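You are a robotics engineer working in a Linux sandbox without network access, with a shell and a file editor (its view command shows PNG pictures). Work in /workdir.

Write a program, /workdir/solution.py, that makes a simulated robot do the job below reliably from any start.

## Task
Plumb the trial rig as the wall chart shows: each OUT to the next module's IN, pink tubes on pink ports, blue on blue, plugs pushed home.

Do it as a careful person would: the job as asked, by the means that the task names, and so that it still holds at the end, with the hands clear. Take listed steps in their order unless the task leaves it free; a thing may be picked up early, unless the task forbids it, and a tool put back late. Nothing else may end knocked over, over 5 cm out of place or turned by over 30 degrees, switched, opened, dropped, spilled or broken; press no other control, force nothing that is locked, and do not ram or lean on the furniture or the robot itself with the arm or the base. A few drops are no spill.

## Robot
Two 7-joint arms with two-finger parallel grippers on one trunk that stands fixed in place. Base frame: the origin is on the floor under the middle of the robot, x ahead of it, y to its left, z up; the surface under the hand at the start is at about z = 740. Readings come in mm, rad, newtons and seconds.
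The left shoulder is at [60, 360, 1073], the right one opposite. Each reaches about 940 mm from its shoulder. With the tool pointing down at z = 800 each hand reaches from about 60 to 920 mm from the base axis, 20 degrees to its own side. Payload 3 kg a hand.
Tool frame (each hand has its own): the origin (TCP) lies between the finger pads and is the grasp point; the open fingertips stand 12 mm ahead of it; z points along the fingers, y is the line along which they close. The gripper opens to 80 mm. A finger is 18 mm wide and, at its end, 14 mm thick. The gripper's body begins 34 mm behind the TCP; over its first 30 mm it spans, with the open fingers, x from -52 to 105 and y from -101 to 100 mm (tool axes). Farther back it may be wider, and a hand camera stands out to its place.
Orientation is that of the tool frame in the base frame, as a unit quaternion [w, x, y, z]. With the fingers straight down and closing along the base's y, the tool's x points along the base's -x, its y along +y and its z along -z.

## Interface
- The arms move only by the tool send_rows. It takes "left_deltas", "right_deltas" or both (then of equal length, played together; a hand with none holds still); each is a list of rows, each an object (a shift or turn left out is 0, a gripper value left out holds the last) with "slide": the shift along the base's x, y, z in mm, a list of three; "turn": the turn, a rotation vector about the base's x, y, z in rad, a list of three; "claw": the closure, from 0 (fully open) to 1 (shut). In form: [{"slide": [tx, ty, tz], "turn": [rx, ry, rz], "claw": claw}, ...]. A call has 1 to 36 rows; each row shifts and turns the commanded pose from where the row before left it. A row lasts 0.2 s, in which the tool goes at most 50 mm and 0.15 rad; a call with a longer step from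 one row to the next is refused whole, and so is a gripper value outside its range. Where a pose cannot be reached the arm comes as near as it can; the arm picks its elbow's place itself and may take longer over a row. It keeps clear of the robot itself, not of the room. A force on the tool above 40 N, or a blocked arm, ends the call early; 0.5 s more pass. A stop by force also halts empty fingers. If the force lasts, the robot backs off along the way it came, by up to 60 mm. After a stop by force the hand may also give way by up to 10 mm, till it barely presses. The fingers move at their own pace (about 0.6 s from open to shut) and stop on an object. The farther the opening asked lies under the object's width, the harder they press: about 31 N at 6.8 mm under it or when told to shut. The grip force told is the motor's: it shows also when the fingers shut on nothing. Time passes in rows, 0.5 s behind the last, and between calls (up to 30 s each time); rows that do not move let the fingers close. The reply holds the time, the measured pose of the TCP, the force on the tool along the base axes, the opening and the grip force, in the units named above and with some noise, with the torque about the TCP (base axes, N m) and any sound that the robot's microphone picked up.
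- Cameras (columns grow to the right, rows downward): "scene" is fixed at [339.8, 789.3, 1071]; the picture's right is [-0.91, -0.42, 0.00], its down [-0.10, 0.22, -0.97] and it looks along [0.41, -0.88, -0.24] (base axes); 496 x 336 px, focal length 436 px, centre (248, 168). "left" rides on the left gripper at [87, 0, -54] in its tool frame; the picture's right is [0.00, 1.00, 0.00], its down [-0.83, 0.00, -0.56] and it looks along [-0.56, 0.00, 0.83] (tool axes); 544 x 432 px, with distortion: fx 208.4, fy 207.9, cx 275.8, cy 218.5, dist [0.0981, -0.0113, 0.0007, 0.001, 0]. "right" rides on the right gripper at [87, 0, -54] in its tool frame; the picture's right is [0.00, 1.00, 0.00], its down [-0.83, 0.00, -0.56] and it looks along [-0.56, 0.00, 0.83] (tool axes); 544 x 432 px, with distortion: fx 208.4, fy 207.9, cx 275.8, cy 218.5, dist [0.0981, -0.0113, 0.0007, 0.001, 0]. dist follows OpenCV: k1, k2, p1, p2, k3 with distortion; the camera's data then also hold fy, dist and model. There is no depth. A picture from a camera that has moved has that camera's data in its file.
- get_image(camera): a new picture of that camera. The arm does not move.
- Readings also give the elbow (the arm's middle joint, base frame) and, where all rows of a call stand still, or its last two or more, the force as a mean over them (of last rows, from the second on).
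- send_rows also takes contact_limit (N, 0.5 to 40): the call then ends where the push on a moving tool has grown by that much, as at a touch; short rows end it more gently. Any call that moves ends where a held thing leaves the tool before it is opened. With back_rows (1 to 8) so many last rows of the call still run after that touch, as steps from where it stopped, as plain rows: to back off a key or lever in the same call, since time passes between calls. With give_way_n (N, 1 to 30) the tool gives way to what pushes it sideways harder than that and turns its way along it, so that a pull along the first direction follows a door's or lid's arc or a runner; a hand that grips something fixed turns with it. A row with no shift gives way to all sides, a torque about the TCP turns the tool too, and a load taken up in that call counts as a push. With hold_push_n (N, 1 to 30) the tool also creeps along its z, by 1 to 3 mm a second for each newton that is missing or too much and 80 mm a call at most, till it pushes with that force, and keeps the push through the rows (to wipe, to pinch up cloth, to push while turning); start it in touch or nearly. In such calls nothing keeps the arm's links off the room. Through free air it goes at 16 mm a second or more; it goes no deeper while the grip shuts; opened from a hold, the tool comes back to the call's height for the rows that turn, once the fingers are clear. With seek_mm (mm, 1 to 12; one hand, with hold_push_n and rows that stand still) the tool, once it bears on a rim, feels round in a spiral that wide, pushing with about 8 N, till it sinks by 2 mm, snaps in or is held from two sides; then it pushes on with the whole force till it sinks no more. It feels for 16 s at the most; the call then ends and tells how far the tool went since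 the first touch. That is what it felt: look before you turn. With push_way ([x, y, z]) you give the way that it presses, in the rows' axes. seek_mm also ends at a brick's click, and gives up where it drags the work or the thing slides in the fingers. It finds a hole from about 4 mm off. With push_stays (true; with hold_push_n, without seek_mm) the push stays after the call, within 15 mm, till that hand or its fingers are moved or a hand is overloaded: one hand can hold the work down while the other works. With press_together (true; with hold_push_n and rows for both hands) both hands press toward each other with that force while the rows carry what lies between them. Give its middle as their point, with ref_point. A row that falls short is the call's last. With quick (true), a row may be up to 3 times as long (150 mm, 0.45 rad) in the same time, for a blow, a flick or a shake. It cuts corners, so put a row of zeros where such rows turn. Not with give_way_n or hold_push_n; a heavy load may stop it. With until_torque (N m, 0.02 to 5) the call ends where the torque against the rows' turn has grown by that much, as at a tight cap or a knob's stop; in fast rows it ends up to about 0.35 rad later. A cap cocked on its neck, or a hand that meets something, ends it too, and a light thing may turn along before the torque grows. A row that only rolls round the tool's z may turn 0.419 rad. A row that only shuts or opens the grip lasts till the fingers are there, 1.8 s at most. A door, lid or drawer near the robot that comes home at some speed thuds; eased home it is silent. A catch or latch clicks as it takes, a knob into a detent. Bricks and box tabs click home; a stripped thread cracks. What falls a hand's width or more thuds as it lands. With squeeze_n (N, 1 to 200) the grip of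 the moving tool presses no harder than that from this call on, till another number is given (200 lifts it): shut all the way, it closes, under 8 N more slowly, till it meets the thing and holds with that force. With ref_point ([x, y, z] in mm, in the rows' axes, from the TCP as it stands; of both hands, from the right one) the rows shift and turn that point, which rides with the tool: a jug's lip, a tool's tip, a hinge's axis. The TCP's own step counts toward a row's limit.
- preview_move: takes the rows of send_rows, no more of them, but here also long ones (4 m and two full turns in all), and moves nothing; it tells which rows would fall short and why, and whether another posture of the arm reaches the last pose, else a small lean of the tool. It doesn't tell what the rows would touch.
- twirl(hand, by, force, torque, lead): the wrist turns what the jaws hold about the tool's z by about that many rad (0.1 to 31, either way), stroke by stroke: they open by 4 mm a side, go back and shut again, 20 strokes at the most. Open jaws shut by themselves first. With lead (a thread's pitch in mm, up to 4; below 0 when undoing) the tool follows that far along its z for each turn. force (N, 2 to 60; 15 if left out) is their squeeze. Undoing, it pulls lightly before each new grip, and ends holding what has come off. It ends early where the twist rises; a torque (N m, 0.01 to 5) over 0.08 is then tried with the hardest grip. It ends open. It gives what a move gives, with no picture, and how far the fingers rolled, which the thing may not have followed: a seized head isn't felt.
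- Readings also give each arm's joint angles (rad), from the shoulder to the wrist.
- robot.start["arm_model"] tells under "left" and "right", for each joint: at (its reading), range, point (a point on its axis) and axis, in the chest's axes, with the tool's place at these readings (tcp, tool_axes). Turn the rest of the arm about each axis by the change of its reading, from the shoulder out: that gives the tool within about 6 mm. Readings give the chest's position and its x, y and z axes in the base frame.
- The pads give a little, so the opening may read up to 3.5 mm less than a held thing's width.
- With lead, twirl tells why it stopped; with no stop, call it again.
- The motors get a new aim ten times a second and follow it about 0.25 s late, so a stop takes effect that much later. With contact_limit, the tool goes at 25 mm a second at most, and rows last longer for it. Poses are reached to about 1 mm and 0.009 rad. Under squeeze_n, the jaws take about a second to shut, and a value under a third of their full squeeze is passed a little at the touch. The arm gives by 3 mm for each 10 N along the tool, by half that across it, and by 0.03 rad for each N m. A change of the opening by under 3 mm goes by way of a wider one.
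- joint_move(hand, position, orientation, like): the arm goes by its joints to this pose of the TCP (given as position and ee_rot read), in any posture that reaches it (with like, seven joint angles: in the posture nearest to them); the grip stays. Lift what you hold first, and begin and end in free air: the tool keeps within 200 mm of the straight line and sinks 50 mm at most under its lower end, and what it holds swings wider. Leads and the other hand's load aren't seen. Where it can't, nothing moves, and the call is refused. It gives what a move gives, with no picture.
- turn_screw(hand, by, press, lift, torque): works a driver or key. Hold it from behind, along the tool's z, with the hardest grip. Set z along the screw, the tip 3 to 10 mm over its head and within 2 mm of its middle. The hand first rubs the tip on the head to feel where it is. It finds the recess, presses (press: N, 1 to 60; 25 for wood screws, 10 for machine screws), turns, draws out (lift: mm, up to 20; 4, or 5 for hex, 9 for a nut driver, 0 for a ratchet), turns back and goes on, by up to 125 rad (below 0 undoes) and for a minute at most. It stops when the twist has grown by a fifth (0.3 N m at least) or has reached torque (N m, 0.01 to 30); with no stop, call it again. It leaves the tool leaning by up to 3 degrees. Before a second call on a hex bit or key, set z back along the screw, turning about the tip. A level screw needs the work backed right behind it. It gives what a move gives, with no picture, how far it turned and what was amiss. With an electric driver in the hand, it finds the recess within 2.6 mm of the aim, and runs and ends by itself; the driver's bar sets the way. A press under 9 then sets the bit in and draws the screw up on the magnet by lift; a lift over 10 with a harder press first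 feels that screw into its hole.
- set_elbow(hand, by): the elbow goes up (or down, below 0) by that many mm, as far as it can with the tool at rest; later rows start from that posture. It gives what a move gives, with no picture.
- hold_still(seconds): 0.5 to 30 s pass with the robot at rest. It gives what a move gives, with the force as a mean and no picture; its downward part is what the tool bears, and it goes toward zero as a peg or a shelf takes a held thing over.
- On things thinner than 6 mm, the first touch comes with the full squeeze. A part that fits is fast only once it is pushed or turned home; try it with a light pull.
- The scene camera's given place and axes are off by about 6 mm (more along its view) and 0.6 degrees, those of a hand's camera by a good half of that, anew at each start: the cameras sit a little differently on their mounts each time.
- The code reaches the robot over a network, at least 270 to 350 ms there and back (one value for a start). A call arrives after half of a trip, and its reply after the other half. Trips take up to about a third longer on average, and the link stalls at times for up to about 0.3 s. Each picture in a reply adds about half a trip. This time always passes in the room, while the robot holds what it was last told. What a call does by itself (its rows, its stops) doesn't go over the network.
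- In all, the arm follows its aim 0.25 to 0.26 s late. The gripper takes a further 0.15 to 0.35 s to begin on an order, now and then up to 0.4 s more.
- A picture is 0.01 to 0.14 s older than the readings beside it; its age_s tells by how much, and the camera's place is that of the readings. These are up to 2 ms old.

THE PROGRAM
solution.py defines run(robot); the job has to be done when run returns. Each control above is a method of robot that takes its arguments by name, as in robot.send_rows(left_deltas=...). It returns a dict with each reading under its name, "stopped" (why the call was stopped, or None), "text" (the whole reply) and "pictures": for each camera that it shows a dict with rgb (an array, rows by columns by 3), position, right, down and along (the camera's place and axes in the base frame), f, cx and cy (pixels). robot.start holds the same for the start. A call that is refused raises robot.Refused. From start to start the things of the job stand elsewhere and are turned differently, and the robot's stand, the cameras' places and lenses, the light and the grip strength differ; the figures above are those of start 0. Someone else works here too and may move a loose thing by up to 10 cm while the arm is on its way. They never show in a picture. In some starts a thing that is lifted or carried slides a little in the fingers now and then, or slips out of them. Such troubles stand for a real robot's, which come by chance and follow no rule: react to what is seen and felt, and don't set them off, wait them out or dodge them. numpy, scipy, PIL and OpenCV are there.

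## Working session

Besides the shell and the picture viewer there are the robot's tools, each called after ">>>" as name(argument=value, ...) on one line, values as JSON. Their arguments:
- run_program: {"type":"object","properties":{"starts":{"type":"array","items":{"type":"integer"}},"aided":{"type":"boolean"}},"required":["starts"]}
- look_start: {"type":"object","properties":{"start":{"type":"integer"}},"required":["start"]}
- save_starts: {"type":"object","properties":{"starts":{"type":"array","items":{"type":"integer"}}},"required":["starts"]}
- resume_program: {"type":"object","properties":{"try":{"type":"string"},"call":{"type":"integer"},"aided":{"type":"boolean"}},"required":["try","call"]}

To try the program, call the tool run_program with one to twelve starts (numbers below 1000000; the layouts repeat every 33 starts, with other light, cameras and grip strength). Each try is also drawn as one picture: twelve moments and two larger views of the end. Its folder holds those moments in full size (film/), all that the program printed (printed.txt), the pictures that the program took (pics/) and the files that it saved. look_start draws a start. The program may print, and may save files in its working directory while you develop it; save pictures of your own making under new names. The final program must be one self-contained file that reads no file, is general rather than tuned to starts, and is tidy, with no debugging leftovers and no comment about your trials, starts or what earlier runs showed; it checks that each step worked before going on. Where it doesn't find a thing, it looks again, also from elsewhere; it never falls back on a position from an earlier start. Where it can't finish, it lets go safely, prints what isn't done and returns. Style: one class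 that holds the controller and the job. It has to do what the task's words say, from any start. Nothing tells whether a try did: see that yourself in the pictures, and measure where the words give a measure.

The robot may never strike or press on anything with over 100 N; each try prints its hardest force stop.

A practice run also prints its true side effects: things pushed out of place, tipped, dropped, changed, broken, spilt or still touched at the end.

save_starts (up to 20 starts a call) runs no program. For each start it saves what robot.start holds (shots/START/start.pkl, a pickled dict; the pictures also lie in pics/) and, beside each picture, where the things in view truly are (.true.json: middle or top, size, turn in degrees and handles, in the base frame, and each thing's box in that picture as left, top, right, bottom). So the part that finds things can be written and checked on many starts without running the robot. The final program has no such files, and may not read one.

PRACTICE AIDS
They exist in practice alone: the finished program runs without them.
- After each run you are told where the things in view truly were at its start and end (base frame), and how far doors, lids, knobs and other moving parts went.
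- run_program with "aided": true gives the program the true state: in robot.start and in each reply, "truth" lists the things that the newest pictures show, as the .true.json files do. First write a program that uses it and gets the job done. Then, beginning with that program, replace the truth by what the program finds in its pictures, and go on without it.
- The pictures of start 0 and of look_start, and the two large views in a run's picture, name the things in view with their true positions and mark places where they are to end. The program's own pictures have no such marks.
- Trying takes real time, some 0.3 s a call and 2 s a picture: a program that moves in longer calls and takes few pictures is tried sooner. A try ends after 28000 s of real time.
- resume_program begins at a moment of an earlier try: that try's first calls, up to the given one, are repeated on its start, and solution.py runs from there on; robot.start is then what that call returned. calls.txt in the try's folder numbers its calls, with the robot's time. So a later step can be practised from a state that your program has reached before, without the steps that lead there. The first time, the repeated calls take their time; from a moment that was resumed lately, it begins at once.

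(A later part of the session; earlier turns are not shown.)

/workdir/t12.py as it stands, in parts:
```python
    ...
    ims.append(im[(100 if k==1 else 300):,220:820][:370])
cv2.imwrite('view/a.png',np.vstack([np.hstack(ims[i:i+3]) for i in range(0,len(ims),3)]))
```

>>> run_program(starts=[126,33,35,37,38,39,40,42,43,44,45,48])

```text
start 126: the program ran to its end; ended at 1054 s after 470 calls; force stops 0; side effects: none; picture: runs/024_start126/film.png
truly, at the start (base frame, mm): pink jumper tube middle [653.0, 325.0, 743.0]; pink luer plug middle [729.0, 355.0, 746.0], turned -82.0 degrees; pink luer plug middle [735.0, 316.0, 746.0], turned -82.0 degrees; blue jumper tube middle [555.0, 174.0, 743.0]; blue luer plug middle [635.0, 190.0, 746.0], turned -93.0 degrees; blue luer plug middle [633.0, 152.0, 746.0], turned -92.0 degrees; pink jumper tube middle [673.0, 156.0, 743.0]; pink luer plug middle [747.0, 187.0, 746.0], turned -74.0 degrees; pink luer plug middle [757.0, 150.0, 746.0], turned -74.0 degrees; blue jumper tube middle [612.0, 116.0, 743.0]; blue luer plug middle [693.0, 92.0, 746.0], turned -129.0 degrees; blue luer plug middle [668.0, 62.0, 746.0], turned -129.0 degrees; pink jumper tube middle [642.0, 15.0, 743.0]; pink luer plug middle [721.0, 33.0, 746.0], turned -91.0 degrees; pink luer plug middle [721.0, -6.0, 746.0], turned -91.0 degrees; blue jumper tube middle [626.0, -45.0, 743.0]
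truly, at the end (base frame, mm): pink jumper tube middle [706.0, 86.0, 774.0]; pink luer plug middle [783.0, 124.0, 785.0], turned -89.0 degrees; pink luer plug middle [783.0, 46.0, 785.0], turned -90.0 degrees; blue jumper tube middle [705.0, 234.0, 775.0]; blue luer plug middle [782.0, 272.0, 785.0], turned -89.0 degrees; blue luer plug middle [783.0, 194.0, 785.0], turned -90.0 degrees; pink jumper tube middle [706.0, 274.0, 774.0]; pink luer plug middle [782.0, 307.0, 785.0], turned -89.0 degrees; pink luer plug middle [783.0, 229.0, 785.0], turned -90.0 degrees; blue jumper tube middle [707.0, -56.0, 775.0]; blue luer plug middle [784.0, -24.0, 785.0], turned -90.0 degrees; blue luer plug middle [784.0, -67.0, 785.0], turned -90.0 degrees; pink jumper tube middle [708.0, -212.0, 773.0]; pink luer plug middle [785.0, -172.0, 785.0], turned -90.0 degrees; pink luer plug middle [785.0, -250.0, 785.0], turned -90.0 degrees; blue jumper tube middle [706.0, 121.0, 773.0]
All plugs are home.

start 33: the program ran to its end; ended at 1089 s after 489 calls; force stops 0; side effects: none; picture: runs/024_start33/film.png
truly, at the start (base frame, mm): pink jumper tube middle [609.0, 231.0, 745.0]; pink luer plug middle [661.0, 293.0, 746.0], turned -56.0 degrees; pink luer plug middle [686.0, 259.0, 747.0], turned -56.0 degrees; blue jumper tube middle [540.0, 104.0, 743.0]; blue luer plug middle [612.0, 144.0, 746.0], turned -75.0 degrees; blue luer plug middle [622.0, 106.0, 746.0], turned -75.0 degrees; pink jumper tube middle [631.0, 203.0, 743.0]; pink luer plug middle [710.0, 182.0, 746.0], turned -119.0 degrees; pink luer plug middle [690.0, 147.0, 746.0], turned -118.0 degrees; blue jumper tube middle [584.0, 17.0, 744.0]; blue luer plug middle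 [662.0, 49.0, 746.0], turned -83.0 degrees; blue luer plug middle [665.0, -3.0, 750.0], turned -88.0 degrees; pink jumper tube middle [653.0, -25.0, 743.0]; pink luer plug middle [732.0, -16.0, 746.0], turned -100.0 degrees; pink luer plug middle [731.0, -55.0, 746.0], turned -99.0 degrees; blue jumper tube middle [600.0, -128.0, 743.0]
truly, at the end (base frame, mm): pink jumper tube middle [683.0, -251.0, 774.0]; pink luer plug middle [762.0, -215.0, 785.0], turned -92.0 degrees; pink luer plug middle [758.0, -293.0, 785.0], turned -93.0 degrees; blue jumper tube middle [689.0, -85.0, 774.0]; blue luer plug middle [769.0, -68.0, 785.0], turned -93.0 degrees; blue luer plug middle [767.0, -110.0, 785.0], turned -93.0 degrees; pink jumper tube middle [705.0, 229.0, 773.0]; pink luer plug middle [784.0, 263.0, 785.0], turned -92.0 degrees; pink luer plug middle [780.0, 185.0, 785.0], turned -93.0 degrees; blue jumper tube middle [698.0, 81.0, 773.0]; blue luer plug middle [777.0, 115.0, 785.0], turned -92.0 degrees; blue luer plug middle [773.0, 38.0, 785.0], turned -93.0 degrees; pink jumper tube middle [697.0, 46.0, 774.0]; pink luer plug middle [776.0, 80.0, 785.0], turned -92.0 degrees; pink luer plug middle [772.0, 3.0, 785.0], turned -93.0 degrees; blue jumper tube middle [704.0, 193.0, 773.0]
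All plugs are home.

start 35: the program ran to its end; ended at 1111 s after 520 calls; force stops 0; side effects: none; picture: runs/024_start35/film.png
truly, at the start (base frame, mm): pink jumper tube middle [607.0, 197.0, 743.0]; pink luer plug middle [667.0, 253.0, 746.0], turned -61.0 degrees; pink luer plug middle [686.0, 219.0, 746.0], turned -61.0 degrees; blue jumper tube middle [616.0, 122.0, 743.0]; blue luer plug middle [688.0, 161.0, 746.0], turned -76.0 degrees; blue luer plug middle [699.0, 121.0, 746.0], turned -78.0 degrees; pink jumper tube middle [597.0, 86.0, 745.0]; pink luer plug middle [674.0, 64.0, 747.0], turned -119.0 degrees; pink luer plug middle [664.0, 42.0, 746.0], turned -110.0 degrees; blue jumper tube middle [620.0, -43.0, 743.0]; blue luer plug middle [696.0, -12.0, 746.0], turned -82.0 degrees; blue luer plug middle [702.0, -50.0, 746.0], turned -82.0 degrees; pink jumper tube middle [591.0, -97.0, 743.0]; pink luer plug middle [672.0, -92.0, 746.0], turned -100.0 degrees; pink luer plug middle [665.0, -130.0, 746.0], turned -100.0 degrees; blue jumper tube middle [578.0, -192.0, 743.0]
truly, at the end (base frame, mm): pink jumper tube middle [653.0, 186.0, 773.0]; pink luer plug middle [728.0, 228.0, 785.0], turned -87.0 degrees; pink luer plug middle [732.0, 150.0, 785.0], turned -87.0 degrees; blue jumper tube middle [660.0, 39.0, 773.0]; blue luer plug middle [735.0, 80.0, 785.0], turned -87.0 degrees; blue luer plug middle [739.0, 3.0, 785.0], turned -87.0 degrees; pink jumper tube middle [671.0, -127.0, 772.0]; pink luer plug middle [742.0, -67.0, 785.0], turned -87.0 degrees; pink luer plug middle [748.0, -180.0, 785.0], turned -87.0 degrees; blue jumper tube middle [654.0, 152.0, 774.0]; blue luer plug middle [730.0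, 193.0, 785.0], turned -87.0 degrees; blue luer plug middle [733.0, 116.0, 785.0], turned -88.0 degrees; pink jumper tube middle [661.0, 4.0, 774.0]; pink luer plug middle [737.0, 46.0, 785.0], turned -87.0 degrees; pink luer plug middle [740.0, -32.0, 785.0], turned -88.0 degrees; blue jumper tube middle [667.0, -127.0, 774.0]
Ports 6 and 8: the jumper slipped in the fingers.
Ports 16 and 14: the jumper slipped in the fingers.
All plugs are home.

start 37: the program ran to its end; ended at 1111 s after 504 calls; force stops 0; side effects: none; picture: runs/024_start37/film.png
truly, at the start (base frame, mm): pink jumper tube middle [553.0, 290.0, 743.0]; pink luer plug middle [618.0, 339.0, 746.0], turned -67.0 degrees; pink luer plug middle [633.0, 303.0, 746.0], turned -67.0 degrees; blue jumper tube middle [612.0, 223.0, 743.0]; blue luer plug middle [687.0, 255.0, 746.0], turned -81.0 degrees; blue luer plug middle [693.0, 216.0, 746.0], turned -80.0 degrees; pink jumper tube middle [611.0, 138.0, 743.0]; pink luer plug middle [683.0, 177.0, 746.0], turned -75.0 degrees; pink luer plug middle [693.0, 139.0, 746.0], turned -75.0 degrees; blue jumper tube middle [656.0, 86.0, 743.0]; blue luer plug middle [737.0, 88.0, 746.0], turned -103.0 degrees; blue luer plug middle [729.0, 50.0, 746.0], turned -103.0 degrees; pink jumper tube middle [657.0, -60.0, 743.0]; pink luer plug middle [727.0, -18.0, 746.0], turned -73.0 degrees; pink luer plug middle [739.0, -55.0, 746.0], turned -73.0 degrees; blue jumper tube middle [555.0, -49.0, 743.0]
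truly, at the end (base frame, mm): pink jumper tube middle [706.0, -207.0, 773.0]; pink luer plug middle [782.0, -165.0, 785.0], turned -88.0 degrees; pink luer plug middle [784.0, -243.0, 785.0], turned -89.0 degrees; blue jumper tube middle [696.0, 125.0, 773.0]; blue luer plug middle [772.0, 166.0, 785.0], turned -88.0 degrees; blue luer plug middle [774.0, 88.0, 785.0], turned -89.0 degrees; pink jumper tube middle [691.0, 273.0, 773.0]; pink luer plug middle [767.0, 314.0, 785.0], turned -88.0 degrees; pink luer plug middle [770.0, 236.0, 785.0], turned -88.0 degrees; blue jumper tube middle [692.0, 238.0, 774.0]; blue luer plug middle [768.0, 279.0, 785.0], turned -88.0 degrees; blue luer plug middle [771.0, 201.0, 785.0], turned -89.0 degrees; pink jumper tube middle [697.0, 90.0, 773.0]; pink luer plug middle [773.0, 131.0, 785.0], turned -88.0 degrees; pink luer plug middle [775.0, 53.0, 785.0], turned -88.0 degrees; blue jumper tube middle [700.0, -40.0, 772.0]
All plugs are home.

start 38: the program ran to its end; ended at 997 s after 482 calls; force stops 1, the hardest at 40 N; side effects: none; picture: runs/024_start38/film.png
truly, at the start (base frame, mm): pink jumper tube middle [620.0, 235.0, 743.0]; pink luer plug middle [701.0, 245.0, 746.0], turned -97.0 degrees; pink luer plug middle [697.0, 207.0, 746.0], turned -97.0 degrees; blue jumper tube middle [579.0, 136.0, 743.0]; blue luer plug middle [658.0, 155.0, 746.0], turned -90.0 degrees; blue luer plug middle [658.0, 116.0, 746.0], turned -90.0 degrees; pink jumper tube middle [607.0, 57.0, 743.0]; pink luer plug middle [684.0, 85.0, 746.0], turned -83.0 degrees; pink luer plug middle [688.0, 47.0, 746.0], turned -83.0 degrees; blue jumper tube middle [579.0, 3.0, 743.0]; blue luer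 plug middle [661.0, 9.0, 746.0], turned -100.0 degrees; blue luer plug middle [654.0, -30.0, 746.0], turned -100.0 degrees; pink jumper tube middle [570.0, -89.0, 743.0]; pink luer plug middle [651.0, -78.0, 746.0], turned -96.0 degrees; pink luer plug middle [647.0, -117.0, 746.0], turned -96.0 degrees; blue jumper tube middle [622.0, -208.0, 749.0]
truly, at the end (base frame, mm): pink jumper tube middle [687.0, -103.0, 774.0]; pink luer plug middle [768.0, -57.0, 785.0], turned -97.0 degrees; pink luer plug middle [753.0, -169.0, 785.0], turned -98.0 degrees; blue jumper tube middle [706.0, 62.0, 773.0]; blue luer plug middle [787.0, 90.0, 785.0], turned -97.0 degrees; blue luer plug middle [777.0, 13.0, 785.0], turned -98.0 degrees; pink jumper tube middle [725.0, 209.0, 773.0]; pink luer plug middle [806.0, 236.0, 785.0], turned -97.0 degrees; pink luer plug middle [796.0, 159.0, 785.0], turned -98.0 degrees; blue jumper tube middle [720.0, 174.0, 773.0]; blue luer plug middle [802.0, 202.0, 785.0], turned -97.0 degrees; blue luer plug middle [792.0, 124.0, 785.0], turned -98.0 degrees; pink jumper tube middle [701.0, 27.0, 774.0]; pink luer plug middle [783.0, 55.0, 785.0], turned -97.0 degrees; pink luer plug middle [773.0, -22.0, 785.0], turned -98.0 degrees; blue jumper tube middle [683.0, -103.0, 778.0]
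All plugs are home.

start 39: the program ran to its end; ended at 1018 s after 471 calls; force stops 0; side effects: none; picture: runs/024_start39/film.png
truly, at the start (base frame, mm): pink jumper tube middle [599.0, 229.0, 743.0]; pink luer plug middle [675.0, 259.0, 746.0], turned -82.0 degrees; pink luer plug middle [681.0, 220.0, 746.0], turned -82.0 degrees; blue jumper tube middle [620.0, 110.0, 743.0]; blue luer plug middle [695.0, 143.0, 746.0], turned -80.0 degrees; blue luer plug middle [702.0, 105.0, 746.0], turned -80.0 degrees; pink jumper tube middle [601.0, 47.0, 743.0]; pink luer plug middle [680.0, 64.0, 746.0], turned -91.0 degrees; pink luer plug middle [679.0, 25.0, 746.0], turned -91.0 degrees; blue jumper tube middle [600.0, -26.0, 743.0]; blue luer plug middle [680.0, -9.0, 746.0], turned -91.0 degrees; blue luer plug middle [679.0, -48.0, 746.0], turned -91.0 degrees; pink jumper tube middle [588.0, -110.0, 743.0]; pink luer plug middle [667.0, -88.0, 746.0], turned -88.0 degrees; pink luer plug middle [668.0, -127.0, 746.0], turned -89.0 degrees; blue jumper tube middle [603.0, -167.0, 743.0]
truly, at the end (base frame, mm): pink jumper tube middle [735.0, -321.0, 773.0]; pink luer plug middle [807.0, -273.0, 785.0], turned -83.0 degrees; pink luer plug middle [816.0, -350.0, 785.0], turned -83.0 degrees; blue jumper tube middle [694.0, 9.0, 773.0]; blue luer plug middle [766.0, 56.0, 785.0], turned -83.0 degrees; blue luer plug middle [775.0, -21.0, 785.0], turned -83.0 degrees; pink jumper tube middle [675.0, 155.0, 773.0]; pink luer plug middle [747.0, 203.0, 785.0], turned -82.0 degrees; pink luer plug middle [757.0, 126.0, 785.0], turned -83.0 degrees; blue jumper tube middle [679.0, 120.0, 773.0]; blue luer plug middle [751.0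, 168.0, 785.0], turned -82.0 degrees; blue luer plug middle [761.0, 91.0, 785.0], turned -83.0 degrees; pink jumper tube middle [698.0, -26.0, 774.0]; pink luer plug middle [770.0, 21.0, 785.0], turned -82.0 degrees; pink luer plug middle [780.0, -56.0, 785.0], turned -83.0 degrees; blue jumper tube middle [714.0, -156.0, 772.0]
All plugs are home.

start 40: the program ran to its end; ended at 974 s after 471 calls; force stops 0; side effects: none; picture: runs/024_start40/film.png
truly, at the start (base frame, mm): pink jumper tube middle [588.0, 291.0, 745.0]; pink luer plug middle [666.0, 312.0, 746.0], turned -88.0 degrees; pink luer plug middle [668.0, 276.0, 747.0], turned -87.0 degrees; blue jumper tube middle [646.0, 269.0, 743.0]; blue luer plug middle [727.0, 275.0, 746.0], turned -100.0 degrees; blue luer plug middle [720.0, 236.0, 746.0], turned -99.0 degrees; pink jumper tube middle [627.0, 125.0, 743.0]; pink luer plug middle [707.0, 139.0, 746.0], turned -94.0 degrees; pink luer plug middle [704.0, 100.0, 746.0], turned -94.0 degrees; blue jumper tube middle [664.0, 24.0, 743.0]; blue luer plug middle [746.0, 30.0, 746.0], turned -99.0 degrees; blue luer plug middle [739.0, -9.0, 746.0], turned -99.0 degrees; pink jumper tube middle [614.0, -68.0, 743.0]; pink luer plug middle [683.0, -28.0, 746.0], turned -67.0 degrees; pink luer plug middle [698.0, -64.0, 746.0], turned -67.0 degrees; blue jumper tube middle [548.0, -116.0, 743.0]
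truly, at the end (base frame, mm): pink jumper tube middle [704.0, -91.0, 774.0]; pink luer plug middle [779.0, -36.0, 785.0], turned -91.0 degrees; pink luer plug middle [777.0, -149.0, 785.0], turned -91.0 degrees; blue jumper tube middle [704.0, 188.0, 773.0]; blue luer plug middle [781.0, 225.0, 785.0], turned -90.0 degrees; blue luer plug middle [781.0, 147.0, 785.0], turned -91.0 degrees; pink jumper tube middle [704.0, 223.0, 773.0]; pink luer plug middle [782.0, 260.0, 785.0], turned -90.0 degrees; pink luer plug middle [781.0, 182.0, 785.0], turned -91.0 degrees; blue jumper tube middle [702.0, 75.0, 774.0]; blue luer plug middle [780.0, 112.0, 785.0], turned -90.0 degrees; blue luer plug middle [779.0, 34.0, 785.0], turned -91.0 degrees; pink jumper tube middle [702.0, 46.0, 775.0]; pink luer plug middle [780.0, 77.0, 785.0], turned -90.0 degrees; pink luer plug middle [779.0, -1.0, 785.0], turned -91.0 degrees; blue jumper tube middle [700.0, -91.0, 775.0]
Ports 16 and 14: the jumper slipped in the fingers.
All plugs are home.

start 42: the program ran to its end; ended at 974 s after 450 calls; force stops 0; side effects: none; picture: runs/024_start42/film.png
truly, at the start (base frame, mm): pink jumper tube middle [523.0, 237.0, 743.0]; pink luer plug middle [600.0, 263.0, 746.0], turned -85.0 degrees; pink luer plug middle [604.0, 224.0, 746.0], turned -85.0 degrees; blue jumper tube middle [599.0, 183.0, 743.0]; blue luer plug middle [677.0, 209.0, 746.0], turned -86.0 degrees; blue luer plug middle [680.0, 170.0, 746.0], turned -86.0 degrees; pink jumper tube middle [581.0, 123.0, 743.0]; pink luer plug middle [662.0, 129.0, 746.0], turned -100.0 degrees; pink luer plug middle [656.0, 90.0, 746.0], turned -100.0 degrees; blue jumper tube middle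 [609.0, 36.0, 743.0]; blue luer plug middle [688.0, 57.0, 746.0], turned -88.0 degrees; blue luer plug middle [689.0, 18.0, 746.0], turned -88.0 degrees; pink jumper tube middle [568.0, -85.0, 743.0]; pink luer plug middle [628.0, -31.0, 746.0], turned -62.0 degrees; pink luer plug middle [647.0, -65.0, 746.0], turned -62.0 degrees; blue jumper tube middle [591.0, -153.0, 743.0]
truly, at the end (base frame, mm): pink jumper tube middle [689.0, -274.0, 774.0]; blue jumper tube middle [665.0, 57.0, 773.0]; blue luer plug middle [739.0, 101.0, 785.0], turned -85.0 degrees; blue luer plug middle [744.0, 24.0, 785.0], turned -86.0 degrees; pink jumper tube middle [654.0, 205.0, 773.0]; pink luer plug middle [728.0, 249.0, 785.0], turned -85.0 degrees; pink luer plug middle [734.0, 171.0, 785.0], turned -86.0 degrees; blue jumper tube middle [656.0, 171.0, 773.0]; blue luer plug middle [730.0, 214.0, 785.0], turned -86.0 degrees; blue luer plug middle [736.0, 136.0, 785.0], turned -86.0 degrees; pink jumper tube middle [667.0, 23.0, 774.0]; pink luer plug middle [741.0, 66.0, 785.0], turned -85.0 degrees; pink luer plug middle [747.0, -11.0, 785.0], turned -86.0 degrees; blue jumper tube middle [675.0, -108.0, 775.0]; blue luer plug middle [752.0, -81.0, 785.0], turned -86.0 degrees; blue luer plug middle [755.0, -124.0, 785.0], turned -86.0 degrees
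All plugs are home.

start 43: the program ran to its end; ended at 1008 s after 474 calls; force stops 0; side effects: none; picture: runs/024_start43/film.png
truly, at the start (base frame, mm): pink jumper tube middle [696.0, 294.0, 743.0]; pink luer plug middle [771.0, 328.0, 746.0], turned -79.0 degrees; pink luer plug middle [778.0, 290.0, 746.0], turned -79.0 degrees; blue jumper tube middle [580.0, 185.0, 743.0]; blue luer plug middle [657.0, 214.0, 746.0], turned -83.0 degrees; blue luer plug middle [661.0, 175.0, 746.0], turned -83.0 degrees; pink jumper tube middle [541.0, 51.0, 744.0]; pink luer plug middle [620.0, 71.0, 746.0], turned -90.0 degrees; pink luer plug middle [620.0, 32.0, 747.0], turned -90.0 degrees; blue jumper tube middle [611.0, 19.0, 743.0]; blue luer plug middle [692.0, 33.0, 746.0], turned -94.0 degrees; blue luer plug middle [689.0, -6.0, 746.0], turned -94.0 degrees; pink jumper tube middle [552.0, -64.0, 745.0]; pink luer plug middle [627.0, -34.0, 746.0], turned -83.0 degrees; pink luer plug middle [633.0, -72.0, 747.0], turned -82.0 degrees; blue jumper tube middle [614.0, -76.0, 743.0]
truly, at the end (base frame, mm): pink jumper tube middle [657.0, -110.0, 775.0]; pink luer plug middle [732.0, -55.0, 785.0], turned -91.0 degrees; pink luer plug middle [731.0, -168.0, 785.0], turned -91.0 degrees; blue jumper tube middle [653.0, -242.0, 774.0]; blue luer plug middle [731.0, -203.0, 785.0], turned -91.0 degrees; pink jumper tube middle [656.0, 20.0, 774.0]; pink luer plug middle [734.0, 58.0, 785.0], turned -91.0 degrees; pink luer plug middle [733.0, -20.0, 785.0], turned -91.0 degrees; blue jumper tube middle [658.0, 168.0, 774.0]; blue luer plug middle [736.0, 206.0, 785.0], turned -91.0 degrees; blue luer plug middle [735.0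, 128.0, 785.0], turned -91.0 degrees; pink jumper tube middle [653.0, -277.0, 770.0]; pink luer plug middle [730.0, -238.0, 785.0], turned -91.0 degrees; pink luer plug middle [729.0, -316.0, 785.0], turned -91.0 degrees; blue jumper tube middle [658.0, 55.0, 770.0]; blue luer plug middle [734.0, 93.0, 785.0], turned -91.0 degrees
Ports 1 and 3: the jumper slipped in the fingers.
All plugs are home.

start 44: the program ran to its end; ended at 969 s after 470 calls; force stops 1, the hardest at 40 N; side effects: none; picture: runs/024_start44/film.png
truly, at the start (base frame, mm): pink jumper tube middle [535.0, 324.0, 743.0]; pink luer plug middle [616.0, 328.0, 746.0], turned -101.0 degrees; pink luer plug middle [609.0, 289.0, 746.0], turned -101.0 degrees; blue jumper tube middle [589.0, 234.0, 743.0]; blue luer plug middle [667.0, 257.0, 746.0], turned -87.0 degrees; blue luer plug middle [669.0, 218.0, 746.0], turned -87.0 degrees; pink jumper tube middle [548.0, 155.0, 743.0]; pink luer plug middle [629.0, 155.0, 746.0], turned -104.0 degrees; pink luer plug middle [620.0, 117.0, 746.0], turned -104.0 degrees; blue jumper tube middle [596.0, 86.0, 743.0]; blue luer plug middle [676.0, 102.0, 746.0], turned -93.0 degrees; blue luer plug middle [674.0, 63.0, 746.0], turned -93.0 degrees; pink jumper tube middle [575.0, 9.0, 743.0]; pink luer plug middle [651.0, 33.0, 746.0], turned -86.0 degrees; pink luer plug middle [655.0, 13.0, 746.0], turned -74.0 degrees; blue jumper tube middle [563.0, -70.0, 743.0]
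truly, at the end (base frame, mm): pink jumper tube middle [714.0, 288.0, 773.0]; pink luer plug middle [797.0, 313.0, 785.0], turned -98.0 degrees; pink luer plug middle [784.0, 237.0, 785.0], turned -100.0 degrees; blue jumper tube middle [691.0, 142.0, 770.0]; blue luer plug middle [773.0, 167.0, 785.0], turned -99.0 degrees; blue luer plug middle [760.0, 90.0, 785.0], turned -99.0 degrees; pink jumper tube middle [637.0, -186.0, 774.0]; pink luer plug middle [720.0, -160.0, 785.0], turned -99.0 degrees; pink luer plug middle [707.0, -236.0, 785.0], turned -100.0 degrees; blue jumper tube middle [709.0, 253.0, 773.0]; blue luer plug middle [791.0, 279.0, 785.0], turned -99.0 degrees; blue luer plug middle [779.0, 202.0, 785.0], turned -99.0 degrees; pink jumper tube middle [685.0, 107.0, 774.0]; pink luer plug middle [767.0, 133.0, 785.0], turned -99.0 degrees; pink luer plug middle [755.0, 56.0, 785.0], turned -100.0 degrees; blue jumper tube middle [663.0, -21.0, 774.0]
All plugs are home.

start 45: the program ran to its end; ended at 935 s after 431 calls; force stops 0; side effects: none; picture: runs/024_start45/film.png
truly, at the start (base frame, mm): pink jumper tube middle [592.0, 203.0, 743.0]; pink luer plug middle [670.0, 227.0, 746.0], turned -87.0 degrees; pink luer plug middle [672.0, 188.0, 746.0], turned -87.0 degrees; blue jumper tube middle [560.0, 124.0, 743.0]; blue luer plug middle [637.0, 149.0, 746.0], turned -86.0 degrees; blue luer plug middle [640.0, 110.0, 746.0], turned -86.0 degrees; pink jumper tube middle [596.0, 42.0, 743.0]; pink luer plug middle [675.0, 63.0, 746.0], turned -89.0 degrees; pink luer plug middle [675.0, 24.0, 746.0], turned -89.0 degrees; blue jumper tube middle [594.0, -43.0, 743.0]; blue luer plug middle [669.0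, -12.0, 746.0], turned -81.0 degrees; blue luer plug middle [675.0, -50.0, 746.0], turned -81.0 degrees; pink jumper tube middle [601.0, -105.0, 743.0]; pink luer plug middle [682.0, -93.0, 746.0], turned -95.0 degrees; pink luer plug middle [679.0, -131.0, 746.0], turned -95.0 degrees; blue jumper tube middle [536.0, -185.0, 743.0]
truly, at the end (base frame, mm): pink jumper tube middle [716.0, -157.0, 773.0]; pink luer plug middle [777.0, -87.0, 785.0], turned -78.0 degrees; pink luer plug middle [800.0, -198.0, 785.0], turned -79.0 degrees; blue jumper tube middle [680.0, 5.0, 773.0]; blue luer plug middle [748.0, 58.0, 785.0], turned -78.0 degrees; blue luer plug middle [763.0, -19.0, 785.0], turned -79.0 degrees; pink jumper tube middle [650.0, 150.0, 773.0]; pink luer plug middle [718.0, 203.0, 785.0], turned -78.0 degrees; pink luer plug middle [734.0, 127.0, 785.0], turned -79.0 degrees; blue jumper tube middle [657.0, 116.0, 774.0]; blue luer plug middle [725.0, 168.0, 785.0], turned -78.0 degrees; blue luer plug middle [741.0, 92.0, 785.0], turned -79.0 degrees; pink jumper tube middle [687.0, -29.0, 774.0]; pink luer plug middle [755.0, 24.0, 785.0], turned -78.0 degrees; pink luer plug middle [770.0, -53.0, 785.0], turned -79.0 degrees; blue jumper tube middle [712.0, -157.0, 774.0]
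All plugs are home.

start 48: the program ran to its end; ended at 969 s after 451 calls; force stops 0; side effects: none; picture: runs/024_start48/film.png
truly, at the start (base frame, mm): pink jumper tube middle [569.0, 288.0, 743.0]; pink luer plug middle [644.0, 321.0, 746.0], turned -80.0 degrees; pink luer plug middle [651.0, 282.0, 746.0], turned -80.0 degrees; blue jumper tube middle [590.0, 225.0, 743.0]; blue luer plug middle [669.0, 242.0, 746.0], turned -91.0 degrees; blue luer plug middle [668.0, 203.0, 746.0], turned -91.0 degrees; pink jumper tube middle [548.0, 150.0, 743.0]; pink luer plug middle [628.0, 166.0, 746.0], turned -93.0 degrees; pink luer plug middle [626.0, 127.0, 746.0], turned -93.0 degrees; blue jumper tube middle [614.0, 83.0, 743.0]; blue luer plug middle [694.0, 98.0, 746.0], turned -93.0 degrees; blue luer plug middle [692.0, 60.0, 746.0], turned -93.0 degrees; pink jumper tube middle [607.0, -11.0, 743.0]; pink luer plug middle [683.0, 17.0, 746.0], turned -84.0 degrees; pink luer plug middle [688.0, -21.0, 746.0], turned -84.0 degrees; blue jumper tube middle [554.0, -91.0, 743.0]
truly, at the end (base frame, mm): pink jumper tube middle [734.0, -199.0, 774.0]; pink luer plug middle [803.0, -147.0, 785.0], turned -80.0 degrees; pink luer plug middle [816.0, -223.0, 785.0], turned -80.0 degrees; blue jumper tube middle [678.0, 129.0, 773.0]; blue luer plug middle [748.0, 180.0, 785.0], turned -80.0 degrees; blue luer plug middle [761.0, 103.0, 785.0], turned -80.0 degrees; pink jumper tube middle [654.0, 275.0, 770.0]; pink luer plug middle [723.0, 326.0, 785.0], turned -80.0 degrees; pink luer plug middle [736.0, 249.0, 785.0], turned -80.0 degrees; blue jumper tube middle [659.0, 240.0, 773.0]; blue luer plug middle [729.0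, 291.0, 785.0], turned -80.0 degrees; blue luer plug middle [742.0, 214.0, 785.0], turned -80.0 degrees; pink jumper tube middle [684.0, 95.0, 774.0]; pink luer plug middle [754.0, 145.0, 785.0], turned -80.0 degrees; pink luer plug middle [766.0, 68.0, 785.0], turned -81.0 degrees; blue jumper tube middle [704.0, -34.0, 775.0]
All plugs are home.
```

```bash
cd /workdir; cp solution.py final_v1.py; cp -r src src_v5; ls runs/024_start35 runs/024_start35/film; ls runs/024_start35/pics | tail -5; tail -3 runs/024_start35/calls.txt | cut -c1-200
```

```text
runs/024_start35:
calls.txt
film
film.png
pics
printed.txt
solution.py

runs/024_start35/film:
00_0s.png
01_55s.png
02_82s.png
03_129s.png
04_194s.png
05_242s.png
06_347s.png
07_442s.png
08_615s.png
09_856s.png
10_952s.png
11_1111s.png
562_right.png
569_left.json
569_left.png
570_right.json
570_right.png
518 1103.3 s get_image
519 1107.6 s send_rows
520 1111.0 s send_rows
```

View /workdir/runs/024_start35/film.png

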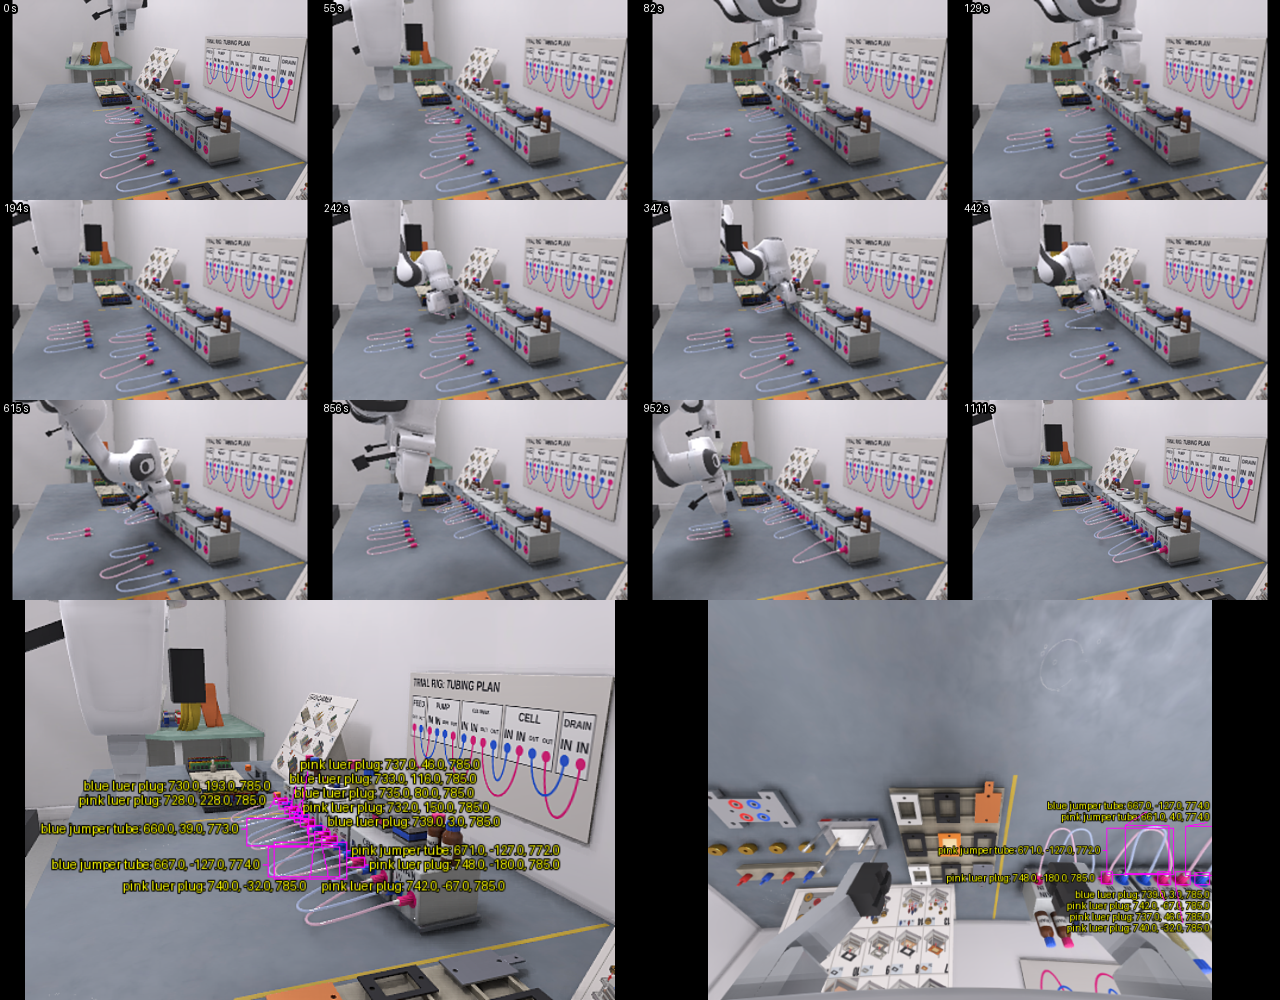

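```bash
cd /workdir && cat > endview.py <<'E'
import sys,glob,cv2,numpy as np,re
runs=sorted(glob.glob(f'runs/{sys.argv[1]}_start*'),key=lambda d:int(d.split('start')[1]))
a,b=int(sys.argv[2]),int(sys.argv[3])
ims=[]
for d in runs[a:b]:
    pair=[]
    for h in ('left','right'):
        f=sorted(glob.glob(d+f'/pics/*_{h}.png'),key=lambda f:int(f.split('/')[-1].split('_')[0]))[-1]
        im=cv2.imread(f)[::-1,::-1][205:400,60:490]
        pair.append(im)
    im=cv2.resize(np.hstack(pair),None,fx=1.1,fy=1.1,interpolation=cv2.INTER_CUBIC)
    cv2.putText(im,d.split('_')[1],(4,im.shape[0]-6),0,.6,(0,255,255),1); ims.append(im)
if len(ims)%2: ims.append(0*ims[0])
cv2.imwrite('view/a.png',np.vstack([np.hstack(ims[i:i+2]) for i in range(0,len(ims),2)]))
E
python3 endview.py 024 0 12
```

```text
(no output)
```

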